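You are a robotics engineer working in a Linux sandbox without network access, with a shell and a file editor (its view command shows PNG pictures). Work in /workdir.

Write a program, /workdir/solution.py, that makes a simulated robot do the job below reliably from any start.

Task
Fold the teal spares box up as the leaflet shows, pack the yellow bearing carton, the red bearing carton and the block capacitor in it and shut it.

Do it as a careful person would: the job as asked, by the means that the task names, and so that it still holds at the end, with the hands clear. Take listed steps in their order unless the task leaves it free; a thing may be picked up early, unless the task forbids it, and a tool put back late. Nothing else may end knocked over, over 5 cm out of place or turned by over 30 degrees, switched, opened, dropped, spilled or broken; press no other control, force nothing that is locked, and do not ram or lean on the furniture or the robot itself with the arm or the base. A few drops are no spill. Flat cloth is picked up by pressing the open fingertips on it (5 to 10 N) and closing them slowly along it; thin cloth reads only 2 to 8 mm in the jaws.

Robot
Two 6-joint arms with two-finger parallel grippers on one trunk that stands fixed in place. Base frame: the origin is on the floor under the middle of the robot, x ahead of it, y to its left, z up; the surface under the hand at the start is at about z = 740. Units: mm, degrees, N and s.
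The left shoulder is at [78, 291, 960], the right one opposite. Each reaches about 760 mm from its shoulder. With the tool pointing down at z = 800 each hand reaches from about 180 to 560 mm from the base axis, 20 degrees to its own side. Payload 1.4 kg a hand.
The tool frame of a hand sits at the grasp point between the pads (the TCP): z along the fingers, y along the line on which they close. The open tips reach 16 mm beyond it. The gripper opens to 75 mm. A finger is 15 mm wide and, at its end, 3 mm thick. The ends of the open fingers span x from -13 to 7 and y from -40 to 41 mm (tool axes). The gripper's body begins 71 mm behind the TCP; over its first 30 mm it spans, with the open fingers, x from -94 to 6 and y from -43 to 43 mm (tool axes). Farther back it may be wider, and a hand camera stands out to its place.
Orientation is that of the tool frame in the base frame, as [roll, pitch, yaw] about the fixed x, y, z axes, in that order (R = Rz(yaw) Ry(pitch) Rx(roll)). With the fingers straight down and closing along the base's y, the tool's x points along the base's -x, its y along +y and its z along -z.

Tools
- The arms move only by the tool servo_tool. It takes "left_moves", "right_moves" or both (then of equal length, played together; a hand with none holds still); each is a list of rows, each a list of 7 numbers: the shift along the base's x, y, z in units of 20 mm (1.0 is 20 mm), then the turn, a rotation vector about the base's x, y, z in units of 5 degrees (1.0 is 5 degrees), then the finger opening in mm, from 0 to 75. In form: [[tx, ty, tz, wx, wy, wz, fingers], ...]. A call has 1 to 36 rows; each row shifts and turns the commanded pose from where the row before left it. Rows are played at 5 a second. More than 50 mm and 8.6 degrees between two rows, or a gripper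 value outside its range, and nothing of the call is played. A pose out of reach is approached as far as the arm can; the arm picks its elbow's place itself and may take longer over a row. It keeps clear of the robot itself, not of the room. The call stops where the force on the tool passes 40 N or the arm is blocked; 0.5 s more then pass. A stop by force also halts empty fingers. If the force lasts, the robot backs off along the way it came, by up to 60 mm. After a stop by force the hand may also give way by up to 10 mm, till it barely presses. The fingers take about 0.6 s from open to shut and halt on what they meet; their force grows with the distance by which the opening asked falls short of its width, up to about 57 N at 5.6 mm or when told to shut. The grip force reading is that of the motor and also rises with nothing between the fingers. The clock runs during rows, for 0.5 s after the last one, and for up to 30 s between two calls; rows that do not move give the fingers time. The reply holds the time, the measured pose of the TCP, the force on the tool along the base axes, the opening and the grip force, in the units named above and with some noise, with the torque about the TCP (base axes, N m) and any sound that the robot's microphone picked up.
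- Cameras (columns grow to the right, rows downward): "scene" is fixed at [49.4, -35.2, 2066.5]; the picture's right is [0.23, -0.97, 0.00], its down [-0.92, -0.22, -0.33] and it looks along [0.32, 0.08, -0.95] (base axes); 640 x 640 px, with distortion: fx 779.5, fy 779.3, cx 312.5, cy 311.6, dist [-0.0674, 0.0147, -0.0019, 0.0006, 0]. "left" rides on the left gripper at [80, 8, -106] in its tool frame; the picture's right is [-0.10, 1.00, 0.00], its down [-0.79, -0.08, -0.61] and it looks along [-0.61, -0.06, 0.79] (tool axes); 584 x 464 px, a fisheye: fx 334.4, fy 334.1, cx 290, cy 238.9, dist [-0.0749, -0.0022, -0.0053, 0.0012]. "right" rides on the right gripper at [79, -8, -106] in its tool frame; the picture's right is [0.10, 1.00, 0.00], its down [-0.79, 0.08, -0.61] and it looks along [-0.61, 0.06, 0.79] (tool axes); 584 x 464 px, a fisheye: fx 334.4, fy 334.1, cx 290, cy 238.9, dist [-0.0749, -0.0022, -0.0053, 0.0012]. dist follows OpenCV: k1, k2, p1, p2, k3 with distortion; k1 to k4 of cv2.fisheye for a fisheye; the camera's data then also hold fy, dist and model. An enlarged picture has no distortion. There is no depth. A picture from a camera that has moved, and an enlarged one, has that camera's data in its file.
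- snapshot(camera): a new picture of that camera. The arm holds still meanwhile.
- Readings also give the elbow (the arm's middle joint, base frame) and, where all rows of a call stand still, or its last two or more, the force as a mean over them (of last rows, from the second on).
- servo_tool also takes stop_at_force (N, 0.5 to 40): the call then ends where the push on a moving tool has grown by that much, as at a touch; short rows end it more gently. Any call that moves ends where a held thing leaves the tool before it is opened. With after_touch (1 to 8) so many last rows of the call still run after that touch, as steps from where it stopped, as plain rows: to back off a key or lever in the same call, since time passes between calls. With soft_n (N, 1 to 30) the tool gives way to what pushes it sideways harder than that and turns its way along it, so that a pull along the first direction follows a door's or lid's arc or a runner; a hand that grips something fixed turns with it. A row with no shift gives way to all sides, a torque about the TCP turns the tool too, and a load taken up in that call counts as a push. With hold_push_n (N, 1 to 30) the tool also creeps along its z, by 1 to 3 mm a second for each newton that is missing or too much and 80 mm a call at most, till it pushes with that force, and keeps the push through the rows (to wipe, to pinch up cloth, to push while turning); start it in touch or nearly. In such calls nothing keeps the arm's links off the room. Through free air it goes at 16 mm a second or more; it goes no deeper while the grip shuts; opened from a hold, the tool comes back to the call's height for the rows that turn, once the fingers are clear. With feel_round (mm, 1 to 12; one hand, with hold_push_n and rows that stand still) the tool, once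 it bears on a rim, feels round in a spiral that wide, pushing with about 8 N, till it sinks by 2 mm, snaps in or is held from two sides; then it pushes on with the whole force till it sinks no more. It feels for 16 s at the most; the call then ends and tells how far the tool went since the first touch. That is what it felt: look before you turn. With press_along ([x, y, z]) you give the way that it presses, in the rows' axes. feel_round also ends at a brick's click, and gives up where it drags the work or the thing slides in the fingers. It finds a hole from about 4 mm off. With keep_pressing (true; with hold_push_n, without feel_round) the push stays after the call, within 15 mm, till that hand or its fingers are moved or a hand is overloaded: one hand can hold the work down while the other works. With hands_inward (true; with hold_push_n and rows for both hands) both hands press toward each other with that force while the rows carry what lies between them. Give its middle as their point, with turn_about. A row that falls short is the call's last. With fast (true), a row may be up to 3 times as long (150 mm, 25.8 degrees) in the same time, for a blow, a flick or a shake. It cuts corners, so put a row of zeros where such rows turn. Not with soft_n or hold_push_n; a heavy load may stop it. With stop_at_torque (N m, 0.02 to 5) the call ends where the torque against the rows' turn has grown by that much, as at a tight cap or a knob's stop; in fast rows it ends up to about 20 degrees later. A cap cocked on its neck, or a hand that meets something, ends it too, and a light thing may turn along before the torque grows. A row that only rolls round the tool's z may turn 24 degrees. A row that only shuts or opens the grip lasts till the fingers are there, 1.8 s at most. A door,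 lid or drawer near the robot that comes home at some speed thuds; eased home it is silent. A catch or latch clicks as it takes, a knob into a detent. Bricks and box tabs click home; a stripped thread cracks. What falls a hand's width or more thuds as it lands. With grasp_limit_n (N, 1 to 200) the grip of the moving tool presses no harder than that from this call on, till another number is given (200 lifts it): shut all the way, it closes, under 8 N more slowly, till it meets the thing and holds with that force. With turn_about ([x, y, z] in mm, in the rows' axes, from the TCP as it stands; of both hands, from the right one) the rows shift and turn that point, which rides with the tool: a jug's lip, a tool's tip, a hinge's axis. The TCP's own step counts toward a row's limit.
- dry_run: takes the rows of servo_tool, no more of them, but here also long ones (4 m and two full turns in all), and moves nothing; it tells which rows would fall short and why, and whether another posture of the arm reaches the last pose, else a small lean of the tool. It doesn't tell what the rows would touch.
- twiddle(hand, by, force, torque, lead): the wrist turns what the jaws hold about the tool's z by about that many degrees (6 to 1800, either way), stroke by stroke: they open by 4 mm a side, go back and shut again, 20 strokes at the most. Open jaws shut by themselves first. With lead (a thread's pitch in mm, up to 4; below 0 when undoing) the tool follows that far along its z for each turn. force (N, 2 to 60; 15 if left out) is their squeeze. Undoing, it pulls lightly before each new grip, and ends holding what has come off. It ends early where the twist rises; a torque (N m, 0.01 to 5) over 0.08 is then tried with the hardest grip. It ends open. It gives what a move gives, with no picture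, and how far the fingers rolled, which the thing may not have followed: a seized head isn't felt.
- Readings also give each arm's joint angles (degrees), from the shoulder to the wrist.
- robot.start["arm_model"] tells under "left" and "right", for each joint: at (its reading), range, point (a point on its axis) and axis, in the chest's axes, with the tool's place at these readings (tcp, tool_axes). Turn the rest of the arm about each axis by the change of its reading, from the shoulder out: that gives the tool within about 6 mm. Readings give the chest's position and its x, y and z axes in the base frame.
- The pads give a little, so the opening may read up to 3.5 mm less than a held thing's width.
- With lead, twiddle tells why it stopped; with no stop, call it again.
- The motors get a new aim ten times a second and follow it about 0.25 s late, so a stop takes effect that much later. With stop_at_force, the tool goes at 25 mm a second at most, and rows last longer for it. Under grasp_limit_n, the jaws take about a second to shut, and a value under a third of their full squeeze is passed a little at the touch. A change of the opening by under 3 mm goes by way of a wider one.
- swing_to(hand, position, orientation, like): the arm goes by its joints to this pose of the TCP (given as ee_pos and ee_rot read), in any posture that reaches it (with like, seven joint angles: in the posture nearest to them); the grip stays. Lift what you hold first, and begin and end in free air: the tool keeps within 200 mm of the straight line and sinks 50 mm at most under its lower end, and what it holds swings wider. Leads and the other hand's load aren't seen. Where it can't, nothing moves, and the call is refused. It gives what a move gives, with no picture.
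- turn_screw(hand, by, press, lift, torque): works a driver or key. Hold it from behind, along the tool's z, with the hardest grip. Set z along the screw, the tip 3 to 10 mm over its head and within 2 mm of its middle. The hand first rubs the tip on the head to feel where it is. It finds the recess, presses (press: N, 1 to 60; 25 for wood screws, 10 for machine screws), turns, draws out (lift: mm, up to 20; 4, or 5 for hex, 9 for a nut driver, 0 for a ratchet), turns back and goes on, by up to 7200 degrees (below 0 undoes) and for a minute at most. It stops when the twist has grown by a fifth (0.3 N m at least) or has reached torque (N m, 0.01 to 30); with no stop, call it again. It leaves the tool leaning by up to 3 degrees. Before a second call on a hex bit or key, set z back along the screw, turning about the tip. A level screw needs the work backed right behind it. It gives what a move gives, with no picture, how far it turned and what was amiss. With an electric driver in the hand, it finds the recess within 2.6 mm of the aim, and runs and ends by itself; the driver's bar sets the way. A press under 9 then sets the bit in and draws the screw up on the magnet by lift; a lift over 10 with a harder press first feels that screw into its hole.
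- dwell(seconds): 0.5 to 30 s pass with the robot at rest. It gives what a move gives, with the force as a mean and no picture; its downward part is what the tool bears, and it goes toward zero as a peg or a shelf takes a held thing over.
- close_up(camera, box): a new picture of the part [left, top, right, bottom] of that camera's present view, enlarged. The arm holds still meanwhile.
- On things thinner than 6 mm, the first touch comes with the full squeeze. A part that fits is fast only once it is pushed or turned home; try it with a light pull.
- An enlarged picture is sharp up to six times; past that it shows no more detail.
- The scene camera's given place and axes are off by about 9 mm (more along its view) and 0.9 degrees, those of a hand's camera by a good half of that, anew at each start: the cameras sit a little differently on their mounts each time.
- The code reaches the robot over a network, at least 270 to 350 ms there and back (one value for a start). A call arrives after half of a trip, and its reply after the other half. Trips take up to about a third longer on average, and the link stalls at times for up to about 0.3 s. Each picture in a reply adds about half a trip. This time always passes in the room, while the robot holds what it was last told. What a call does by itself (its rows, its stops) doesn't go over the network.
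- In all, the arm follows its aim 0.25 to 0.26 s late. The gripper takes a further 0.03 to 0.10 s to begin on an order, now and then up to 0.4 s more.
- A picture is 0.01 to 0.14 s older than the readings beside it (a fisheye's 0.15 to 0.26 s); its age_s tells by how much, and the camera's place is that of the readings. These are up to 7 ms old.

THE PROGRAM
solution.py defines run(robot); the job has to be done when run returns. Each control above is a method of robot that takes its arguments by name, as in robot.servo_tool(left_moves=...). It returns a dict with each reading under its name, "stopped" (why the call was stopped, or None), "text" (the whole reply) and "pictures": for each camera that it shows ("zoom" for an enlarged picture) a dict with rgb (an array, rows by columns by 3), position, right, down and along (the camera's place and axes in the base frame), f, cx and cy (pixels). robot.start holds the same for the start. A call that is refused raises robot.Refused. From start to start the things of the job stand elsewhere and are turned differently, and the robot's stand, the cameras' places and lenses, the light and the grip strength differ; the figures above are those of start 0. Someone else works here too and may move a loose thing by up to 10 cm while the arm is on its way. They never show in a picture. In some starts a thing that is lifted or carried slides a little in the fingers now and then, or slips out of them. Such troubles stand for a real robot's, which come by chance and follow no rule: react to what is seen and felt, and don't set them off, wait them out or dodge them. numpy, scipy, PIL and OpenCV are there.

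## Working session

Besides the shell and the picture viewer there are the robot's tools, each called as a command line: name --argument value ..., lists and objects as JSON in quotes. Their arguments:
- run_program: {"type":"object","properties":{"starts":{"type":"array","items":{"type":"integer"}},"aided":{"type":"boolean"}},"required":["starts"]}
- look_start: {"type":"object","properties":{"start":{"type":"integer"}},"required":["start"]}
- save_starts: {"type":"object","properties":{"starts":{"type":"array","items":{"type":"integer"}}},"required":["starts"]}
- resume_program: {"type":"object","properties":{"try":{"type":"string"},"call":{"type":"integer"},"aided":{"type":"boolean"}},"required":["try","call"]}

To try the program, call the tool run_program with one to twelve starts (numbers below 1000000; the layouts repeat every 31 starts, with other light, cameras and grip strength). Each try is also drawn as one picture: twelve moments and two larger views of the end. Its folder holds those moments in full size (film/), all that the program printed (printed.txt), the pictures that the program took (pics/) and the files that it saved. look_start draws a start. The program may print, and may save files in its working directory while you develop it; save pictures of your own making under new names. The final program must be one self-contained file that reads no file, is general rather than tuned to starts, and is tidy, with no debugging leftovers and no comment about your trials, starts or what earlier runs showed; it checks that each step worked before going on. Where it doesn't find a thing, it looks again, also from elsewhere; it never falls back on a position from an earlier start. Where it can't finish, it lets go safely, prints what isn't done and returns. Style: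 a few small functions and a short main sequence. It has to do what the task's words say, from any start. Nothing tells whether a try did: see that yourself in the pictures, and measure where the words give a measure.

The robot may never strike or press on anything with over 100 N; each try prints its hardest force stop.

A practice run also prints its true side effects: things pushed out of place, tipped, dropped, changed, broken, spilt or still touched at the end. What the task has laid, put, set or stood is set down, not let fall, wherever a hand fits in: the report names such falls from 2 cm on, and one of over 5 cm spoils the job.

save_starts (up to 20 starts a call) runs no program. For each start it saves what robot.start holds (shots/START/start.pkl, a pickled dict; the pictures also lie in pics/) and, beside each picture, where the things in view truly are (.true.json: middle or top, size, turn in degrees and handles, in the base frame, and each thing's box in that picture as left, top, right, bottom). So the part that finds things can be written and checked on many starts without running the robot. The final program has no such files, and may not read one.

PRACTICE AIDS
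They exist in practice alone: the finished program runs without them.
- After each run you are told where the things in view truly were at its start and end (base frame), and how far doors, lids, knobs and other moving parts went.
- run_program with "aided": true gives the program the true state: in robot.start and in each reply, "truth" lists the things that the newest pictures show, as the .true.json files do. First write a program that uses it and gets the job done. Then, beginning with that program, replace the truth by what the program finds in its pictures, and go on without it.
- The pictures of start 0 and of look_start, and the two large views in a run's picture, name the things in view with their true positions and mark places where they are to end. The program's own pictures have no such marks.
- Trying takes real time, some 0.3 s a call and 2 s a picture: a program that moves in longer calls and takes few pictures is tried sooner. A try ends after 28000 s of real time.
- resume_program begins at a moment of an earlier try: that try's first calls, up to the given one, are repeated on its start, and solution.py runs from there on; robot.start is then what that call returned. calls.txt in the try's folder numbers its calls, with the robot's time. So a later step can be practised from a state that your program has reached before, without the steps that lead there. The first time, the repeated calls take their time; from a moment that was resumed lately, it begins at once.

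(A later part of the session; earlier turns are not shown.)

```bash
cd /workdir; wc -l src/*.py; cat src/a_base.py
```

```text
  290 src/a_base.py
  296 src/b_box.py
  359 src/c_cell.py
  319 src/d_fold.py
  222 src/e_items.py
  123 src/f_main.py
 1609 total
"""Fold the teal spares box, pack two cartons and a capacitor in it and shut it.

Lengths are in mm, angles in degrees, forces in N. A pose is a 4 x 4 matrix; that of a
hand has its origin between the ends of the fingers. The box frame lies on the table
under the middle of the floor panel, with x toward the lid.
"""
from collections import namedtuple
from contextlib import contextmanager, suppress
from itertools import product

import cv2
import numpy as np
from scipy.ndimage import map_coordinates
from scipy.optimize import least_squares
from scipy.spatial.transform import Rotation

TABLE = 740.0
CARD = 2.7
OPEN = 75.0
UP = np.array([0.0, 0.0, 1.0])
HANDS = ("left", "right")


class Trouble(Exception):
    """A step did not work."""


# ---------------------------------------------------------------- poses

def heading(angle):
    return np.array([np.cos(np.radians(angle)), np.sin(np.radians(angle)), 0.0])


def wrap(angle):
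    return (angle + 180.0) % 360.0 - 180.0


def shift(vector):
    pose = np.eye(4)
    pose[:3, 3] = vector
    return pose


def turn(vector, about=(0.0, 0.0, 0.0)):
    """The pose that turns by a rotation vector about a point."""
    pose = np.eye(4)
    pose[:3, :3] = cv2.Rodrigues(np.radians(np.asarray(vector, float)))[0]
    pose[:3, 3] = about - pose[:3, :3] @ about
    return pose


def turn_between(first, second):
    return Rotation.from_matrix(second[:3, :3] @ first[:3, :3].T).as_rotvec(degrees=True)


def blend(first, second, share):
    pose = turn(share * turn_between(first, second)) @ first
    pose[:3, 3] = first[:3, 3] + share * (second[:3, 3] - first[:3, 3])
    return pose


def carry(pose, points):
    return np.asarray(points, float) @ pose[:3, :3].T + pose[:3, 3]


def on_table(place):
    """The pose of a frame that lies on the table at (x, y, heading)."""
    return shift([place[0], place[1], TABLE]) @ turn(UP * place[2])


def aim(point, camera, pitch=0.0, lean=0.0, toward=0.0):
    """A hand that points down at a point, with its camera on the side of a heading.

    Its top is tipped to the camera's side by pitch, then to the heading toward by lean.
    """
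    upright = turn(UP * camera) @ np.diag([1.0, -1.0, -1.0, 1.0])
    return shift(point) @ turn(heading(toward + 90) * lean) @ turn(heading(camera + 90) * pitch) @ upright


# ---------------------------------------------------------------- arms

SHOULDERS = {"left": np.array([60.0, 300.0, 960.0]), "right": np.array([60.0, -300.0, 960.0])}
JOINT_AXES = np.eye(3)[[2, 1, 1, 1, 0, 2]]
LINKS = np.array([[20, 0, 0], [0, 0, 264], [0, 0, 252.2], [0, 0, 74], [0, 0, 0], [43.8, 0, 182.5]])
JOINT_RANGE = np.array([[-110, 110], [-85, 115], [20, 155], [-73, 100], [-85, 85], [-117, 117]])
STIFFNESS = np.radians([80e3, 80e3, 80e3, 12e3, 12e3, 12e3])  # N mm per degree
FRICTION = np.array([0.12, 0.35, 0.28, 0.34, 0.24, 0.18])  # how far a moving joint trails its command
FLEX = 0.065  # the share of a joint's give that its reading misses
TCP = shift([0, 0, -16])
# Balls (link, x, y, z, radius) that cover the forearm, the wrist, the hand and its camera.
BALLS = np.array([[3, 0, 0, -180, 34], [3, 0, 0, -110, 30], [3, 0, 0, -40, 36], [3, 10, 0, 14, 46], [4, 0, 0, -9, 32],
                  [4, -68, 0, -3, 35], [6, -44, 0, -170, 31], [6, -44, 0, -125, 31], [6, -13, 0, -57, 20], [6, 0, 0, -10, 11],
                  [6, -89, 60, -87, 8], [6, -89, -60, -87, 8], [6, -80, 0, -95, 18], [6, -10, 42, -95, 10],
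                  [6, -10, -42, -95, 10], [6, 38, 0, -135, 8], [6, 87, 0, -133, 15]])

# A way point of a hand: its pose, its opening, and the force and torque (N mm) that it exerts.
Way = namedtuple("Way", "pose width push", defaults=[np.zeros(6)])


def chain(hand, joints):
    """The poses of the shoulder and of the six links, the last being the hand; joints may be an array of postures."""
    poses = [np.broadcast_to(shift(SHOULDERS[hand]), (*joints.shape[:-1], 4, 4))]
    for axis, link, angles in zip(JOINT_AXES, LINKS, np.moveaxis(np.radians(joints), -1, 0)):
        skew = np.pad(np.cross(np.eye(3), axis), (0, 1))
        turned = np.eye(4) + np.multiply.outer(np.sin(angles), skew) + np.multiply.outer(1 - np.cos(angles), skew @ skew)
        poses.append(poses[-1] @ turned @ shift(link))
    return np.stack(poses, -3)


def solve(hand, pose, bent=0):
    """The joint angles for a pose of the hand, or an array of poses; the elbow stays bent by so much."""
    axes = pose[..., :3, :3]
    wrist = pose[..., :3, 3] - axes @ LINKS[5] - SHOULDERS[hand]
    swing = np.arctan2(wrist[..., 1], wrist[..., 0])
    outward = np.stack([np.cos(swing), np.sin(swing), 0 * swing], -1)
    fingers = axes[..., 2]
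    pitch = np.arctan2(-(fingers * outward).sum(-1), -fingers[..., 2])
    tilt = -np.arcsin((fingers * np.cross(UP, outward)).sum(-1))
    unrolled = UP * np.sin(pitch)[..., None] - outward * np.cos(pitch)[..., None]
    roll = np.arctan2(-(unrolled * axes[..., 1]).sum(-1), (unrolled * axes[..., 0]).sum(-1))
    upper, fore, link = LINKS[1:4, 2]
    out = np.hypot(wrist[..., 0], wrist[..., 1]) - LINKS[0, 0] + link * np.sin(pitch)
    high = wrist[..., 2] + link * np.cos(pitch)
    elbow = np.arccos(np.clip((out ** 2 + high ** 2 - upper ** 2 - fore ** 2) / (2 * upper * fore), -1, heading(bent)[0]))
    lift = np.arctan2(out, high) - np.arctan2(fore * np.sin(elbow), upper + fore * np.cos(elbow))
    return np.degrees(np.stack([swing, lift, elbow, np.pi + pitch - lift - elbow, tilt, roll], -1))


def joint_margins(hand, poses):
    """By how many degrees the tightest joint stays within its range at each pose."""
    joints = solve(hand, np.asarray(poses))
    return np.minimum(joints - JOINT_RANGE[:, 0], JOINT_RANGE[:, 1] - joints).min(-1)


def balls(hand, joints):
    poses = np.take(chain(hand, joints), BALLS[:, 0], -3)
    return np.einsum("...kij,kj->...ki", poses[..., :3, :3], BALLS[:, 1:4]) + poses[..., :3, 3]


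def clearance(left, right):
    """How far the arms are apart in each pair of postures."""
    apart = np.linalg.norm(balls("left", left)[..., None, :] - balls("right", right)[..., None, :, :], axis=-1)
    return (apart - BALLS[:, 4:] - BALLS[:, 4]).min((-2, -1))


def give(hand, joints, push):
    """By how much the soft joints give way when the hand pushes."""
    poses = chain(hand, joints)
    axes = np.einsum("...kij,kj->...ki", poses[..., :6, :3, :3], JOINT_AXES)
    levers = np.cross(axes, poses[..., 6:, :3, 3] - poses[..., :6, :3, 3])
    return np.einsum("...kj,...j->...k", np.concatenate([levers, axes], -1), push) / STIFFNESS


class Arm:
    """One soft arm: what it reads, what it was told and how both differ from the truth."""

    def __init__(self, name, start):
        self.name = name
        self.offsets = np.zeros(6)
        self.slack = np.zeros(6)
        self.read(start)
        self.lens = np.linalg.inv(self.read_pose) @ camera_pose(start["pictures"][name])
        self.mount = np.eye(4)
        self.restart()

    def read(self, reply):
        angles = Rotation.from_euler("xyz", reply[self.name + "_ee_rot"], degrees=True)
        tcp = shift(reply[self.name + "_ee_pos"]) @ turn(angles.as_rotvec(degrees=True))
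        self.read_pose = tcp @ np.linalg.inv(TCP)
        self.joints = solve(self.name, self.read_pose)
        self.width = np.clip(reply[self.name + "_width"], 0, OPEN)

    def restart(self):
        """After a stop the robot commands about the pose that it measured."""
        self.command = self.read_pose @ TCP
        self.wanted, self.flex = self.joints, 0.0
        self.way = Way(self.pose, self.width)
        self.adrift = True

    @property
    def pose(self):
        return chain(self.name, self.joints + self.offsets - self.flex)[6]

    def rows(self, way):
        """The rows that take the hand to a way point and make it push with its force."""
        joints = solve(self.name, way.pose, 17)
        wanted = joints - self.offsets
        self.slack = np.clip(self.slack + (wanted - self.wanted) / 0.3, -1, 1)
        deflection = give(self.name, joints, way.push)
        deep = chain(self.name, joints + deflection)[6] @ TCP
        excess = max(np.linalg.norm((deep - way.pose @ TCP)[:3, 3]) / 108, np.linalg.norm(turn_between(way.pose, deep)) / 18, 1)
        command = chain(self.name, wanted + FRICTION * self.slack + deflection / excess)[6] @ TCP
        step = np.r_[(command - self.command)[:3, 3] / 20, turn_between(self.command, command) / 5]
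        count = int(max(np.linalg.norm(step[:3]) / 2.45, np.linalg.norm(step[3:]) / 1.7)) + 1
        self.command, self.wanted, self.way, self.flex = command, wanted, way, FLEX * deflection / excess
        return [[*map(float, step / count), float(way.width)]] * count


def steps_between(first, second, step):
    """How many rows it takes between two way points, at step mm a row and with a gentle change of force."""
    return int(max(np.linalg.norm((second.pose - first.pose)[:3, 3]) / step,
                   np.linalg.norm(turn_between(first.pose, second.pose)) / 7,
                   np.linalg.norm((second.push - first.push)[:3]) / 5) - 1e-6) + 1


def between(first, second, count):
    return [Way(blend(first.pose, second.pose, share), second.width, first.push + share * (second.push - first.push))
            for share in np.arange(1, count + 1) / count]


def line(first, second, step):
    return between(first, second, steps_between(first, second, step))


# ---------------------------------------------------------------- cameras

def camera_pose(picture):
    pose = shift(picture["position"])
    axes = np.stack([picture["right"], picture["down"], picture["along"]], 1)
    pose[:3, :3] = Rotation.from_matrix(axes).as_matrix()
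    return pose


def project(picture, eye, points):
    """The pixels of points, for a camera at the pose eye."""
    x, y, z = np.moveaxis((points - eye[:3, 3]) @ eye[:3, :3], -1, 0)
    if picture.get("model") == "fisheye":
        radius = np.hypot(x, y) + 1e-9
        angle = np.minimum(np.arctan2(radius, z), 1.3)
        gain = angle * np.polyval([*picture["dist"][::-1], 1], angle ** 2) / radius
    else:
        k1, k2 = picture.get("dist", (0, 0))[:2]
        gain = np.polyval([k2, k1, 1], (x ** 2 + y ** 2) / z ** 2) / z
    return np.stack([picture["cx"] + picture["f"] * gain * x,
                     picture["cy"] + picture.get("fy", picture["f"]) * gain * y], -1)


def sample(image, pixels):
    return map_coordinates(image, [pixels[..., 1], pixels[..., 0]], order=1, cval=0.0)


def tealness(rgb):
    """Well above 0 on the card, below 0 on the table and on cut edges, near 0 on the grey robot."""
    rgb = rgb.astype("f4")
    return (rgb[..., 1] + rgb[..., 2] - 2 * rgb[..., 0]) / (rgb.sum(-1) + 30)


FINGER_ENDS = np.array([[5.3, -38.9, -0.3], [5.3, 38.9, -0.3]])


def find_finger_end(picture, near):
    """The pixel of the tip of a grey finger that is seen against the card, or None."""
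    size, scale = 180, picture["f"] / 668
    to_picture = np.array([[scale, 0, near[0] - scale * size / 2], [0, scale, near[1] - scale * size / 2]])
    patch = cv2.warpAffine(cv2.GaussianBlur(picture["rgb"].astype("f4"), (0, 0), 0.7), to_picture, (size, size),
                           flags=cv2.INTER_CUBIC | cv2.WARP_INVERSE_MAP, borderMode=cv2.BORDER_REPLICATE)
    grey = (np.ptp(patch, axis=-1) < 0.2 * (patch.max(-1) + 15)).astype("u1")
    labels = cv2.connectedComponents(cv2.morphologyEx(grey, cv2.MORPH_OPEN, np.ones((3, 3), "u1")))[1]
    if not labels[-1].any():
        return None
    finger = labels == np.bincount(labels[-1][labels[-1] > 0]).argmax()
    row = np.argmax(finger.any(1))
    column = int(np.nonzero(finger[row])[0].mean())
    if not (14 <= row <= size - 25 and 14 < column < size - 14) or finger[row + 12].sum() > 30:
        return None
    behind = np.median(patch[row - 12:row - 7, column - 6:column + 7], (0, 1))
    own = np.median(patch[row + 8:row + 14][finger[row + 8:row + 14]], 0)
    hue = behind - behind.mean()
    share = (patch[row - 8:row + 12, column - 12:column + 13] - own) @ hue / (hue @ (behind - own))
    tip = cv2.resize(share, None, fx=4, fy=4, interpolation=cv2.INTER_CUBIC) < 0.5
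    top = np.argmax(tip.sum(1) >= 24)
    if tip[top].sum() < 24:
        return None
    return to_picture @ [column - 12.375 + np.nonzero(tip[top:top + 24])[1].mean() / 4, row - 8.5 + top / 4, 1]


def fit_mount(picture, lens):
    """How a hand's camera is off its given place, from where it sees the open fingers; or None."""
    ends = [find_finger_end(picture, pixel) for pixel in project(picture, lens, FINGER_ENDS)]
    if ends[0] is None or ends[1] is None:
        return None

    def mount(error):
        return shift(error[:3]) @ turn(error[3:], lens[:3, 3])

    def misfit(error):
        pixels = project(picture, mount(error) @ lens, FINGER_ENDS) - ends
        return np.r_[pixels.ravel() * 1000 / picture["f"], error[:3] / 5, error[3:] / 0.4]

    return mount(least_squares(misfit, np.zeros(6)).x)
```

```bash
cd /workdir; cat src/b_box.py
```

```text
# ---------------------------------------------------------------- the box

# A panel hangs on its parent by a crease through the point hinge and lies toward the heading out.
Panel = namedtuple("Panel", "parent hinge out outline")


def both_halves(half):
    return half + [(x, -y) for x, y in half[::-1]]


def blank_panels():
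    panels = {
        "floor": Panel(None, (0, 0), 0, both_halves([(71.5, 76.5), (-71.5, 76.5)])),
        "front wall": Panel("floor", (-71.5, 0), 180, both_halves([(-71.5, 77.8), (-119.6, 77.8)])),
        "wall top": Panel("front wall", (-119.6, 0), 180, both_halves([(-119.6, 73.6), (-126.5, 73.6)])),
        "inner wall": Panel("wall top", (-126.5, 0), 180, both_halves(
            [(-126.5, 73.5), (-173, 70.7), (-173, 61), (-175.7, 59), (-175.7, 25), (-173, 23)])),
        "back wall": Panel("floor", (71.5, 0), 0, both_halves([(119.7, 77.8), (71.5, 77.8)])),
        "lid": Panel("back wall", (119.7, 0), 0, both_halves([(252.7, 72), (119.7, 72)])),
        "flap": Panel("lid", (252.7, 0), 0, both_halves([(293, 55.5), (252.7, 66.5)]))}
    for side, sign in (("left", 1), ("right", -1)):
        for name, parent, hinge, out, outline in (
                ("side", "floor", (0, 76.5), 90, [(68.2, 76.5), (68.2, 124.5), (-68.2, 124.5), (-68.2, 76.5)]),
                ("front ear", side + " side", (-68.2, 100), 180,
                 [(-68.2, 122.7), (-108, 122.7), (-127.8, 112.3), (-127.8, 79.4), (-68.2, 79.4)]),
                ("back ear", side + " side", (68.2, 100), 0,
                 [(68.2, 79.4), (123.3, 79.4), (123.3, 112.3), (104.5, 122.7), (68.2, 122.7)]),
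                ("wing", "lid", (200, 72), 90,
                 [(245, 72), (231, 111.7), (170, 111.7), (146, 98), (133, 87), (127.5, 79), (126, 72)])):
            panels[f"{side} {name}"] = Panel(parent, (hinge[0], sign * hinge[1]), sign * out,
                                             [(x, sign * y) for x, y in outline[::sign]])
    return panels


PANELS = blank_panels()
NAMES = list(PANELS)
MAP_CORNER = np.array([-200, -150])


def panel_map():
    """The number of the panel at each half millimetre of the flat blank."""
    numbers = np.full((600, 1040), -1, np.int32)
    for number, panel in enumerate(PANELS.values()):
        cv2.fillPoly(numbers, [np.rint((np.array(panel.outline) - MAP_CORNER) * 2).astype("i4")], number)
    return numbers


PANEL_MAP = panel_map()


def panel_at(points):
    cells = np.rint(np.clip((points[..., :2] - MAP_CORNER) * 2, 0, [1039, 599])).astype(int)
    return PANEL_MAP[cells[..., 1], cells[..., 0]]


def rim_points():
    """Points along the panels' edges: their panels, places and outward normals, and if the edge is a cut one."""
    rim = []
    for number, panel in enumerate(PANELS.values()):
        corners = np.c_[panel.outline, np.full(len(panel.outline), CARD / 2)]
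        for first, second in zip(corners, np.roll(corners, -1, 0)):
            length = np.linalg.norm(second - first)
            along = (second - first) / length
            rim += [(number, first + along * far, np.cross(along, UP)) for far in np.arange(4, length - 3, 5)]
    numbers, points, normals = map(np.array, zip(*rim))
    return numbers, points, normals, panel_at(points + 0.8 * normals) < 0


RIM_PANELS, RIM_POINTS, RIM_NORMALS, RIM_CUT = rim_points()
OUTLINES = [np.linspace(corners, np.roll(corners, -1, 0), 10, endpoint=False, axis=1).reshape(-1, 3)
            for corners in (np.pad(panel.outline, ((0, 0), (0, 1))) for panel in PANELS.values())]


def panel_poses(shape):
    """The poses that take each panel from the flat blank to its place. A shape is x, y, heading and the creases' angles."""
    poses = {None: on_table(shape[:3])}
    for (name, panel), angle in zip(PANELS.items(), [0, *shape[3:]]):
        poses[name] = poses[panel.parent] @ turn(heading(panel.out - 90) * angle, (*panel.hinge, CARD / 2))
    return np.array([poses[name] for name in NAMES])


def first_hit(poses, origin, points):
    """Where the lines from origin through points first meet the card, as a share of the way to the points."""
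    nearest = np.full(points.shape[:-1], np.inf)
    for number, back in enumerate(np.linalg.inv(poses)):
        start = carry(back, origin)
        rays = carry(back, points) - start
        share = (CARD * (start[2] > CARD / 2) - start[2]) / (rays[..., 2] + 1e-9)
        meets = (share > 0) & (panel_at(start + share[..., None] * rays) == number)
        nearest = np.where(meets, np.minimum(nearest, share), nearest)
    return nearest


def rim_in_space(poses, origin, lift=CARD / 2):
    """The rim points, lifted on to those faces of the card that look toward origin, with the edges' and the faces' normals."""
    poses = poses[RIM_PANELS]
    points = np.einsum("kij,kj->ki", poses[:, :3, :3], RIM_POINTS) + poses[:, :3, 3]
    faces = poses[:, :3, 2]
    points += faces * np.sign(((origin - points) * faces).sum(1))[:, None] * lift
    return points, np.einsum("kij,kj->ki", poses[:, :3, :3], RIM_NORMALS), faces


class View:
    """A picture, made ready for finding the card's edges in it."""

    def __init__(self, picture):
        self.picture = picture
        rgb = picture["rgb"].astype("f4")
        self.teal = tealness(rgb)
        self.level = rgb[..., 1] + rgb[..., 2] - 2 * rgb[..., 0]
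        self.lit = (cv2.erode(cv2.dilate(rgb.max(-1), np.ones((5, 5))), np.ones((17, 17))) > 6).astype("f4")
        self.card = (self.teal > 0.2) & (self.lit > 0)
        table = np.median(rgb[(self.teal < -0.08) & (self.lit > 0)], 0)
        brown = self.teal / tealness(table)
        self.bare = (brown > 0.6) & (brown < 2.3) & (rgb.sum(-1) > 0.5 * table.sum())

    def rim(self, shape, eye):
        """The rim points that should show as an edge: their numbers, pixels and outward directions."""
        poses, origin = panel_poses(shape), eye[:3, 3]
        points, normals, faces = rim_in_space(poses, origin)
        pixels = project(self.picture, eye, points)
        along = project(self.picture, eye, points + np.cross(normals, faces)) - pixels
        across = along[:, ::-1] * [1, -1] / (np.linalg.norm(along, axis=1)[:, None] + 1e-9)
        across *= np.sign(((project(self.picture, eye, points + normals) - pixels) * across).sum(1))[:, None]
        sight = (origin - points) / np.linalg.norm(origin - points, axis=1)[:, None]
        beyond = normals - sight * (normals * sight).sum(1)[:, None]
        beyond /= np.linalg.norm(beyond, axis=1)[:, None]
        free = np.isinf(first_hit(poses, origin, points + 2.5 * beyond))
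        striped = RIM_CUT & ((normals * sight).sum(1) > 0.55) & (points[:, 2] > TABLE + 10)
        shown = (free | striped) & (first_hit(poses, origin, points) > 0.98) & (sample(self.lit, pixels) > 0.9)
        return np.nonzero(shown)[0], pixels[shown], across[shown]

    def edges(self, pixels, across, reach):
        """How far out from each pixel the teal ends, and whether such an end was found."""
        steps = np.arange(-reach - 6, reach + 6.1, 0.5)
        lines = pixels[:, None] + steps[:, None] * across[:, None]
        aside = across[:, None, ::-1] * [2, -2]
        teal, level = (sum(sample(image, lines + k * aside) for k in (-1, 0, 1)) / 3 for image in (self.teal, self.level))
        ends = (teal[:, 6:-18] > 0.18) & (np.minimum(teal[:, 17:-7], teal[:, 22:-2]) < -0.04)
        drop = np.where(ends, level[:, 8:-16] - level[:, 16:-8], 0) / (1 + np.abs(steps[12:-12]) / reach)
        best = drop.argmax(1) + 12
        near = np.take_along_axis(level, best[:, None] + np.arange(-6, 7), 1)
        inside, outside = near[:, :2].mean(1)[:, None], near[:, -2:].mean(1)[:, None]
        filled = np.clip((near - outside) / (inside - outside + 1e-6), 0, 1).sum(1)
        return steps[best] + (filled - 6.5) / 2, drop.max(1, initial=0) > 8

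    def drawing(self, shape, eye):
        """Where the picture should be teal: on the panels' faces, but not on their brown cut edges."""
        poses, origin = panel_poses(shape), eye[:3, 3]
        drawn = np.zeros(self.teal.shape, "u1")
        for pose, outline in zip(poses, OUTLINES):
            for face in (0, CARD):
                cv2.fillPoly(drawn, [np.rint(project(self.picture, eye, carry(pose, outline + face * UP))).astype("i4")], 1)
        points, normals, faces = rim_in_space(poses, origin, 0)
        cut = RIM_CUT & (((origin - points) * normals).sum(1) > 0) & (first_hit(poses, origin, points + normals) > 0.98)
        strips = [points + along * np.cross(normals, faces) + up * faces for along, up in [(3, 1.4), (-3, 1.4), (-3, -1.4), (3, -1.4)]]
        for strip in project(self.picture, eye, np.stack(strips, 1)[cut]):
            cv2.fillConvexPoly(drawn, np.rint(strip).astype("i4"), 0)
        return drawn

    def compare(self, shape, eye):
        """The pixels that are teal as they should be, and those that plainly have the wrong colour."""
        drawn = self.drawing(shape, eye)
        near = cv2.dilate(drawn, np.ones((71, 71))) > cv2.dilate(drawn, np.ones((5, 5)))
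        return self.card & (drawn > 0), (self.card & near) | (self.bare & (cv2.erode(drawn, np.ones((5, 5))) > 0))


CELL = 4.0
GROUND = np.stack(np.meshgrid(np.arange(80, 900, CELL), np.arange(-560, 560, CELL), [TABLE], indexing="ij"), -1)[:, :, 0]


def search_box(views, shape, turns):
    """The place (x, y, heading) at which the box best covers the teal in some (view, eye) pairs."""
    votes = 0
    for view, eye in views:
        pixels = project(view.picture, eye, GROUND)
        teal = sample(view.teal, pixels) * sample(view.lit, pixels)
        votes = votes + 1.0 * (teal > 0.2) - 1.0 * (teal < -0.1)
    span = np.arange(-320, 321, CELL)
    patch = np.stack(np.meshgrid(span, span, [0], indexing="ij"), -1)[:, :, 0] + [shape[0], shape[1], TABLE]
    cover = np.isfinite(first_hit(panel_poses(shape), views[0][1][:3, 3], patch)).astype("f4")
    stamp = 2 * cover - cv2.dilate(cover, np.ones((11, 11)))
    middle = len(span) // 2
    votes = np.pad(np.clip(votes, -1, 1).astype("f4"), middle)
    best = []
    for angle in turns:
        turned = cv2.warpAffine(stamp, cv2.getRotationMatrix2D((middle, middle), float(angle), 1), stamp.shape)
        score, cell = cv2.minMaxLoc(cv2.matchTemplate(votes, turned, cv2.TM_CCORR))[1::2]
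        best.append((score, *GROUND[cell[1], cell[0], :2], shape[2] + angle))
    return np.array(max(best)[1:])


def standing(shape):
    """The points of the rim that stand above the table."""
    rim = rim_in_space(panel_poses(shape), UP)[0]
    return rim[rim[:, 2] > TABLE + 14]


def gap(points, point):
    """How far, on the table's plane, a point is from the nearest of some points."""
    return np.linalg.norm(points[:, :2] - point[:2], axis=1).min(initial=999)


def reset(state, cover, index, value, spread):
    state[index] = value
    cover[index, :] = cover[:, index] = 0
    cover[index, index] = np.square(spread)


Fit = namedtuple("Fit", "cost surprise mismatch edges state cover")


class Tracker:
    """A Kalman filter for the arms' joint offsets and the box's shape, fed by the hand cameras."""

    def __init__(self, arms):
        self.state = np.zeros(15 + len(NAMES) - 1)
        self.cover = np.diag(np.r_[[2.5] * 12, 30, 30, 5, [0.2] * (len(NAMES) - 1)] ** 2)
        self.shape = self.state[12:]
        for number, arm in enumerate(arms.values()):
            arm.offsets = self.state[6 * number:6 * number + 6]

    @property
    def place(self):
        return self.shape[:3].copy()

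    @property
    def frame(self):
        return on_table(self.shape)

    def angle(self, name):
        return self.shape[2 + NAMES.index(name)]

    def expect_place(self, place):
        reset(self.state, self.cover, [12, 13, 14], place, [30, 30, 10])

    def expect_angle(self, name, angle, spread=8.0):
        reset(self.state, self.cover, 14 + NAMES.index(name), angle, spread)

    def eye(self, arm, view, state=None):
        """Where the camera truly was when it took a picture."""
        first = 6 * HANDS.index(arm.name)
        offsets = (self.state if state is None else state)[first:first + 6]
        joints = solve(arm.name, camera_pose(view.picture) @ np.linalg.inv(arm.lens))
        return chain(arm.name, joints + offsets)[6] @ arm.mount @ arm.lens

    def fit(self, arm, view, guess, search, moved):
        """Explain a picture's edges from a guess of some angles, perhaps searching for the box and taking it as moved."""
        expected, cover = self.state.copy(), self.cover.copy()
        for name, angle in guess.items():
            reset(expected, cover, 14 + NAMES.index(name), angle, 8)
        state = expected.copy()
        if search:
            state[12:15] = search_box([(view, self.eye(arm, view))], state[12:], np.arange(-60, 61, 3))
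        if moved:
            reset(expected, cover, [12, 13, 14], state[12:15], [30, 30, 10])
        first = 6 * HANDS.index(arm.name)
        drift = np.r_[np.zeros(12), 1.0, 1.0, 0.4, np.where(np.abs(state[15:]) > 3, 1.0, 0.1)]
        drift[first:first + 6] = 0.15
        prior = np.linalg.inv(cover + np.diag(drift ** 2))

        def pixels_at(state, numbers):
            eye = self.eye(arm, view, state)
            return project(view.picture, eye, rim_in_space(panel_poses(state[12:]), eye[:3, 3])[0][numbers])

        for reach in (30,) * search + (20, 10, 5, 3, 3):
            numbers, pixels, across = view.rim(state[12:], self.eye(arm, view, state))
            miss, found = view.edges(pixels, across, reach)
            slopes = np.zeros((len(numbers), len(state)))
            for index in np.nonzero(drift > 0.1)[0]:
                nudged = state + 0.01 * (np.arange(len(state)) == index)
                slopes[:, index] = np.clip(((pixels_at(nudged, numbers) - pixels) * across).sum(1) / 0.01, -30, 30)
            noise, step = max(reach / 4, 1.0), np.zeros(len(state))
            for _ in range(6):
                weights = found * np.where(RIM_CUT[numbers], 1, 0.1) / (noise ** 2 + (miss - slopes @ step) ** 2)
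                information = prior + slopes.T @ (weights[:, None] * slopes)
                step = np.linalg.solve(information, prior @ (expected - state) + slopes.T @ (weights * miss))
            state += step
        right, wrong = np.sum(view.compare(state[12:], self.eye(arm, view, state)), (1, 2))
        surprise = (state - expected) @ prior @ (state - expected) / 2 + 8 * moved + 5 * bool(guess)
        return Fit(wrong / 40 + surprise, surprise, wrong / (right + 1), found.sum(), state, np.linalg.inv(information))

    def update(self, arm, view, guesses=()):
        """Take in a picture, going on from whichever explanation of it fits best."""
        fits = []
        for search, moved in ((False, False), (True, False), (True, True)):
            fits += [self.fit(arm, view, guess, search, moved) for guess in ({}, *guesses)]
            best = min(fits, key=lambda fit: fit.cost)
            if best.edges > 60 and best.mismatch < 0.03 and best.surprise < 16:
                break
        self.best, self.last = best, (int(best.edges), round(100 * float(best.mismatch), 1), [round(fit.cost) for fit in fits])  #dbg
        if best.edges < 30 or best.mismatch > 0.25:
            raise Trouble("the box does not show as expected")
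        self.state[:], self.cover = best.state, best.cover
```

```bash
cd /workdir; cat src/c_cell.py
```

```text
# ---------------------------------------------------------------- moving and looking

CRUISE = TABLE + 85
HOMES = {"left": Way(aim((330, 290, CRUISE + 60), 180), OPEN), "right": Way(aim((330, -290, CRUISE + 60), 180), OPEN)}


def other_hand(hand):
    return HANDS[hand == "left"]


def leaflet_gap(points, free=0.0):
    """How far points are from the corner of the table where the leaflet stands; up to x = free it is known not to."""
    return np.maximum(max(free, 570) + 0.3 * (points[..., 2] - TABLE) - points[..., 0], -30 - points[..., 1])


def comfort(hand, poses, free=0.0):
    """How far, in about mm, an arm stays from its joints' limits, the trunk, the wall and the leaflet at each pose."""
    points = balls(hand, solve(hand, np.asarray(poses)))
    gaps = np.min([np.maximum(points[..., 0] - 165, points[..., 2] - 885), 550 - points[..., 1], leaflet_gap(points, free)], 0)
    return np.minimum(2 * joint_margins(hand, poses), (gaps - BALLS[:, 4]).min(-1))


def route(hand, start, end, height):
    """Way points from one free pose to another, above a height where they lie apart."""
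    if np.linalg.norm((end.pose - start.pose)[:2, 3]) < 12 and np.linalg.norm(turn_between(start.pose, end.pose)) < 12:
        return line(start, end, 25)
    first, last = (shift(UP * max(height - way.pose[2, 3], 0)) @ way.pose for way in (start, end))
    joints = solve(hand, np.array([first, last]), 17)
    count = int(max(np.linalg.norm((last - first)[:3, 3]) / 40, np.linalg.norm(np.ptp(joints, axis=0)[3:]) / 8)) + 1
    ways = [Way(first, start.width)]
    for share in np.arange(1, count + 1) / count:
        pose = chain(hand, joints[0] + share * (joints[1] - joints[0]))[6]
        pose[:3, 3] = blend(first, last, share)[:3, 3]
        ways.append(Way(pose, end.width))
    return line(start, ways[0], 25) + ways[1:] + line(ways[-1], end, 20)


def side_by_side(routes):
    """The way points of the hands as pairs; a hand that is done waits."""
    length = max(map(len, routes.values()))
    return [{hand: ways[min(step, len(ways) - 1)] for hand, ways in routes.items()} for step in range(length)]


class Cell:
    """The robot and what it knows of the box."""

    def __init__(self, robot):
        self.robot = robot
        self.arms = {hand: Arm(hand, robot.start) for hand in HANDS}
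        self.box = Tracker(self.arms)
        self.holder = None
        self.carrier = None
        self.items = {}
        self.clicks = 0
        self.trouble = None

    def play(self, routes, grip=200):
        """Play the hands' way points together."""
        rows = {hand: [] for hand in routes}
        for ways in side_by_side(routes):
            parts = {hand: self.arms[hand].rows(way) for hand, way in ways.items()}
            for hand, part in parts.items():
                rows[hand] += part + [[0] * 6 + part[0][6:]] * (max(map(len, parts.values())) - len(part))
        for first in range(0, max(map(len, rows.values())), 36):
            moves = {hand + "_moves": part[first:first + 36] for hand, part in rows.items()}
            reply = self.robot.servo_tool(**moves, grasp_limit_n=grip)
            for arm in self.arms.values():
                arm.read(reply)
            self.robot.played(self, routes, first + 36 >= max(map(len, rows.values())))  #dbg
            self.clicks += reply["text"].count("click")
            if reply["stopped"]:
                for arm in self.arms.values():
                    arm.restart()
                raise Trouble("a move was stopped: " + reply["stopped"])
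            for hand in routes:
                if f"{hand} hand out of reach" in reply["text"]:
                    self.arms[hand].adrift = True
                    raise Trouble(f"the {hand} hand could not get where it should")

    def move(self, plans, step=6.0, wait=0, grip=200):
        """Move hands in step through way points, by so many mm a row; a holding hand leans against the other's push."""
        if self.holder and self.holder not in plans:
            hold, (ways,) = self.arms[self.holder].way, plans.values()
            plans = {**plans, self.holder: [hold._replace(push=np.r_[-way.push[:2] / 2, hold.push[2:]]) for way in ways]}
        routes = {hand: [self.arms[hand].way] for hand in plans}
        for goals in side_by_side(plans):
            count = max(steps_between(routes[hand][-1], goal, step) for hand, goal in goals.items())
            for hand, goal in goals.items():
                routes[hand] += between(routes[hand][-1], goal, count)
        self.play({hand: ways[1:] + ways[-1:] * wait for hand, ways in routes.items()}, grip)

    def settle(self, arm):
        """In free air, make the robot's command a known one again by naming it outright."""
        arm.restart()
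        angles = Rotation.from_matrix(arm.command[:3, :3]).as_euler("xyz", degrees=True)
        with suppress(self.robot.Refused):
            arm.read(self.robot.swing_to(hand=arm.name, position=arm.command[:3, 3].tolist(), orientation=angles.tolist()))
            arm.adrift = False

    def room(self, stages):
        """The routes for stages of goals, and how near the arms come to each other on them."""
        now = {hand: arm.way for hand, arm in self.arms.items()}
        plans, passed = [], []
        for goals in stages:
            plans.append({hand: route(hand, now[hand], goal, CRUISE) for hand, goal in goals.items()})
            for ways in side_by_side(plans[-1]):
                now.update(ways)
                passed.append([solve(hand, now[hand].pose) for hand in HANDS])
        return clearance(*np.moveaxis(passed, 1, 0)).min(), plans

    def travel(self, **goals):
        """Take free hands to poses in free air, together or in turn, as keeps the arms apart."""
        for hand in goals:
            if self.arms[hand].adrift:
                self.settle(self.arms[hand])
        turns = [{hand: goal} for hand, goal in goals.items()]
        choices = [[goals], turns, turns[::-1]]
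        if len(goals) == 2:
            choices += [[{hand: HOMES[hand]}] + order for hand, order in zip(goals, (turns[::-1], turns))]
        options = []
        for stages in choices:
            options.append(self.room(stages))
            if options[-1][0] > 22:
                break
        for routes in max(options, key=lambda option: option[0])[1]:
            self.play({hand: ways + ways[-1:] for hand, ways in routes.items()})

    def send(self, hand, goal):
        """Take one hand to a pose and the other out of its way."""
        self.travel(**{hand: goal, other_hand(hand): HOMES[other_hand(hand)]})

    def picture(self, camera):
        return View(self.robot.snapshot(camera=camera)["pictures"][camera])

    def look(self, hand, guesses=()):
        """Bring the box's shape up to date from a hand's camera."""
        view = self.picture(hand)
        self.robot.looking(self, hand, view, guesses)  #dbg
        self.box.update(self.arms[hand], view, guesses)
        self.robot.looked(self, hand)  #dbg

    def sight(self, hand):
        """The box's frame as a hand finds it now; it has to be about where it was expected."""
        expected = self.box.place
        self.look(hand)
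        if np.linalg.norm((self.box.place - expected) * [1, 1, 2.6]) > 40:
            raise Trouble("the box is not where it was")
        return self.box.frame


def way_in(frame, pose, width, force=(0, 0, 0), finger=0.0):
    """A way point from a pose and force in a frame, both meant for a point so far along the jaws."""
    pose, force = frame @ pose, frame[:3, :3] @ force
    return Way(pose @ shift([0, -finger, 0]), width, np.r_[force, np.cross(pose[:3, 1] * finger, force)])


def overlooking(hand, point):
    """The way point of an open hand at a point, with its camera toward its shoulder."""
    x, y, _ = SHOULDERS[hand] - point
    return Way(aim(point, np.degrees(np.arctan2(y, x)), np.interp(np.hypot(x, y), [420, 600], [0, 28])), OPEN)


def raised(way, height):
    return Way(shift(UP * height) @ way.pose, way.width)


def press_down(cell, goals):
    """Lower hands gently on to what lies under them and build up their push."""
    cell.move({hand: [raised(way, 9)] for hand, way in goals.items()}, step=16)
    cell.move({hand: [raised(way, 0), way._replace(push=way.push / 6), way] for hand, way in goals.items()}, step=3.5)


def let_go(cell, hands, height):
    """Ease the hands' push off where they stand, and lift them."""
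    plans, cell.holder = {}, None
    for hand in hands:
        arm = cell.arms[hand]
        eased = raised(arm.way, 0)
        eased.pose[:2, 3] = arm.pose[:2, 3]
        plans[hand] = [eased, raised(eased, 6), raised(eased, height)]
    cell.move(plans, step=18)


def withdraw(cell):
    """Set down what a hand still carries, let go of whatever the hands touch, and lift them straight up."""
    carrier, cell.carrier, cell.holder = cell.arms.get(cell.carrier), None, None
    if carrier and carrier.width > 20:
        with suppress(Trouble):
            cell.move({carrier.name: [raised(Way(carrier.pose, 0), TABLE + 2 - carrier.pose[2, 3])]}, wait=2, grip=30)
    plans = {}
    for hand, arm in cell.arms.items():
        eased = Way(arm.pose, min(arm.width + 12, OPEN))
        plans[hand] = [eased._replace(width=arm.way.width), eased, eased, raised(eased, max(CRUISE - eased.pose[2, 3], 0))]
    cell.move(plans, step=10)


@contextmanager
def recovering(cell):
    """Go on after something that fails, with both hands withdrawn."""
    try:
        yield
    except Trouble as trouble:
        cell.robot.say("TROUBLE", trouble, getattr(cell.box, "last", ""))  #dbg
        cell.robot.film()  #dbg
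        cell.trouble = trouble
        with suppress(Trouble):
            withdraw(cell)


def persist(cell, action, check, tries=4):
    """Repeat an action till a check shows that it has worked."""
    for _ in range(tries):
        cell.trouble = Trouble("it did not come out as it should")
        with recovering(cell):
            action()
        with recovering(cell):
            if check():
                return
        cell.robot.say("AGAIN") if tries < 10 else 0  #dbg
    raise cell.trouble


def survey(cell, hand, guesses=()):
    """Look at the box from where a hand is, or else from high above it with either hand."""
    with suppress(Trouble):
        return cell.look(hand, guesses)
    cell.robot.say("SURVEY", cell.box.last)  #dbg
    with suppress(Trouble):
        cell.send(hand, overlooking(hand, carry(cell.box.frame, (0, 0, 190))))
        return cell.look(hand, guesses)
    cell.send(other_hand(hand), overlooking(other_hand(hand), carry(cell.box.frame, (0, 0, 190))))
    return cell.look(other_hand(hand), guesses)


def sweep(cell, hand, ways, stride):
    """Lead a hand along an arc, a stride ahead of where it has got to, and push harder when it falls behind."""
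    last, done, effort = len(ways) - 1, 0, 1.0
    for _ in range(last // stride + 12):
        target = min(done + stride, last)
        middle = ways[(done + target + 1) // 2]
        push = middle.push * min(effort, 22 / np.linalg.norm(middle.push[:3]))
        cell.move({hand: [middle._replace(push=push), ways[target]._replace(push=push)]}, step=9)
        done = np.argmin([np.linalg.norm((way.pose - cell.arms[hand].pose)[:3, 3]) for way in ways])
        cell.robot.say("   sweep", target, done, effort)  #dbg
        if done > target + 70:
            raise Trouble("a finger slipped off a panel")
        if done >= last - 3 or (done >= last - 7 and effort > 1.15):
            return
        effort = np.clip(effort + (target - done - 1) / (3 * stride), 0.8, 2.6)
    raise Trouble("a panel would not bend far enough")


def learn_mount(cell, hand):
    """Learn a camera's place on its hand from the fingers seen against the blank."""
    arm = cell.arms[hand]
    for spot in ((0, 0), (0, 0), (-30, 0), (30, 0), (0, 25), (0, -25), (190, 0)):
        with recovering(cell):
            cell.send(hand, overlooking(hand, carry(cell.box.frame, (*spot, 55))))
        zoom = cell.robot.close_up(camera=hand, box=[130, 95, 460, 390])["pictures"]["zoom"]
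        mount = fit_mount(zoom, np.linalg.inv(arm.read_pose) @ camera_pose(zoom))
        if mount is not None:
            cell.robot.say("mount", hand, mount[:3, 3], spot)  #dbg
            arm.mount = mount
            return
        view = cell.picture(hand)
        cell.box.expect_place(search_box([(view, cell.box.eye(arm, view))], cell.box.shape, np.arange(-180, 180, 4)))
    raise Trouble("the fingers were not seen against the blank")


def find_box(cell):
    """Find the flat blank in the first pictures, then with each hand from near by."""
    views = [(View(picture), camera_pose(picture)) for picture in cell.robot.start["pictures"].values()]
    cell.box.expect_place(search_box(views, cell.box.shape, np.arange(-180, 180, 4)))
    for hand in HANDS:
        learn_mount(cell, hand)
        survey(cell, hand)


# ---------------------------------------------------------------- sliding the blank

PRESS_SPOTS = [(0, 0), (-45, 0), (-150, 0), (-150, 45), (-150, -45), (95, 0), (170, 0), (225, 0),
               (0, 100), (0, -100), (-95, 100), (-95, -100), (92, 100), (92, -100)]
TABLE_NEAR = 280


def swept_by(path):
    """The points of the table that the flat blank covers along a path."""
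    points = np.r_[RIM_POINTS[::2], np.pad(PRESS_SPOTS, ((0, 0), (0, 1)))]
    return np.concatenate([carry(on_table(place), points) for place in path])


def slide_path(start, goal):
    """Places from a start to a goal, in a bow that keeps the lid's end from swinging out toward the leaflet."""
    goal = np.r_[goal[:2], start[2] + wrap(goal[2] - start[2])]
    straight = np.linspace(start, goal, int(np.linalg.norm((goal - start) * [1, 1, 2.6]) / 10) + 2)
    bow = np.outer(np.sin(np.linspace(0, np.pi, len(straight))), [-0.55, -0.83, 0])
    known = swept_by([start, goal])[:, :2] + 6
    for depth in range(0, 200, 10):
        path = straight + depth * bow
        points = swept_by(path[::2])
        if (points[leaflet_gap(points) < 0, None, :2] < known).all(-1).any(-1).all() or path[:, 0].min() < 290:
            break
    return path


def pressing(hand, path, spot, force=14.0):
    """The poses and pushes of a hand that takes a spot of the blank along a path, leaning back where it is far."""
    track = np.array([carry(on_table(place), (*spot, CARD)) for place in path])
    reach, ahead = SHOULDERS[hand] - track, np.gradient(track, axis=0)
    leans = np.interp(np.hypot(reach[:, 0], reach[:, 1]), [400, 520], [0, 14])
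    poses = [aim(point, 180, 0, lean, np.degrees(np.arctan2(y, x))) for point, lean, (x, y, _) in zip(track, leans, reach)]
    pushes = force * (0.62 * ahead / (np.linalg.norm(ahead, axis=1)[:, None] + 1e-9) - UP)
    return np.array(poses), np.pad(pushes, ((0, 0), (0, 3)))


def postures(hand, path, spot):
    """Along a path: whether a hand can press on a spot, and its joints lifted, in touch and as commanded."""
    poses, pushes = pressing(hand, path, spot)
    lifted, joints = shift(UP * (CRUISE - TABLE)) @ poses, solve(hand, poses)
    usable = (joint_margins(hand, poses) > 10) & (joint_margins(hand, lifted) > -4) & (poses[:, 0, 3] > TABLE_NEAR)
    return usable, np.array([solve(hand, lifted, 17), joints, joints + give(hand, joints, pushes)])


def plan_stroke(path):
    """How far along a path two hands can take the blank at best, and by which spots."""
    lefts, rights = ({spot: postures(hand, path, spot) for spot in PRESS_SPOTS} for hand in HANDS)
    best = (0, 0, None)
    for (left, (left_can, left_joints)), (right, (right_can, right_joints)) in product(lefts.items(), rights.items()):
        span = np.linalg.norm(np.subtract(left, right))
        if span > 165 and left_can[0] and right_can[0]:
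            good = left_can & right_can & (clearance(left_joints, right_joints).min(0) > 18)
            merit = min(span, 300) - abs(left[1]) - abs(right[1])
            best = max(best, (np.argmin(np.r_[good, False]), merit, (left, right)), key=lambda choice: choice[:2])
    if best[0] < 2:
        raise Trouble("the blank cannot be reached with both hands")
    return best[0], dict(zip(HANDS, best[2]))


def slide(cell, goal):
    """Take the flat blank one stroke toward a place by pressing on it with both hands."""
    start = cell.box.place
    path = slide_path(start, goal + [0, 0, np.clip(0.2 * wrap(goal[2] - start[2]), -8, 8)])
    count, spots = plan_stroke(path)
    cell.robot.say("slide", start, path[count - 1], count, len(path), *spots.values())  #dbg
    cell.travel(**{hand: Way(shift(UP * 40) @ pressing(hand, path, spot)[0][0], 0) for hand, spot in spots.items()})
    landing, stroke = {}, {}
    for hand, spot in spots.items():
        cell.sight(hand)
        poses, pushes = pressing(hand, path[:count] + np.linspace(cell.box.place - start, [0, 0, 0], count), spot)
        landing[hand] = Way(poses[0], 0, pushes[0] * [0, 0, 1, 0, 0, 0])
        stroke[hand] = [Way(pose, 0, push) for pose, push in zip(poses, pushes)]
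        stroke[hand] += stroke[hand][-1:] + [landing[hand]._replace(pose=poses[-1])]
    press_down(cell, landing)
    cell.box.expect_place(path[count - 1])
    cell.play(stroke)
    let_go(cell, HANDS, 40)
    survey(cell, "left")
```

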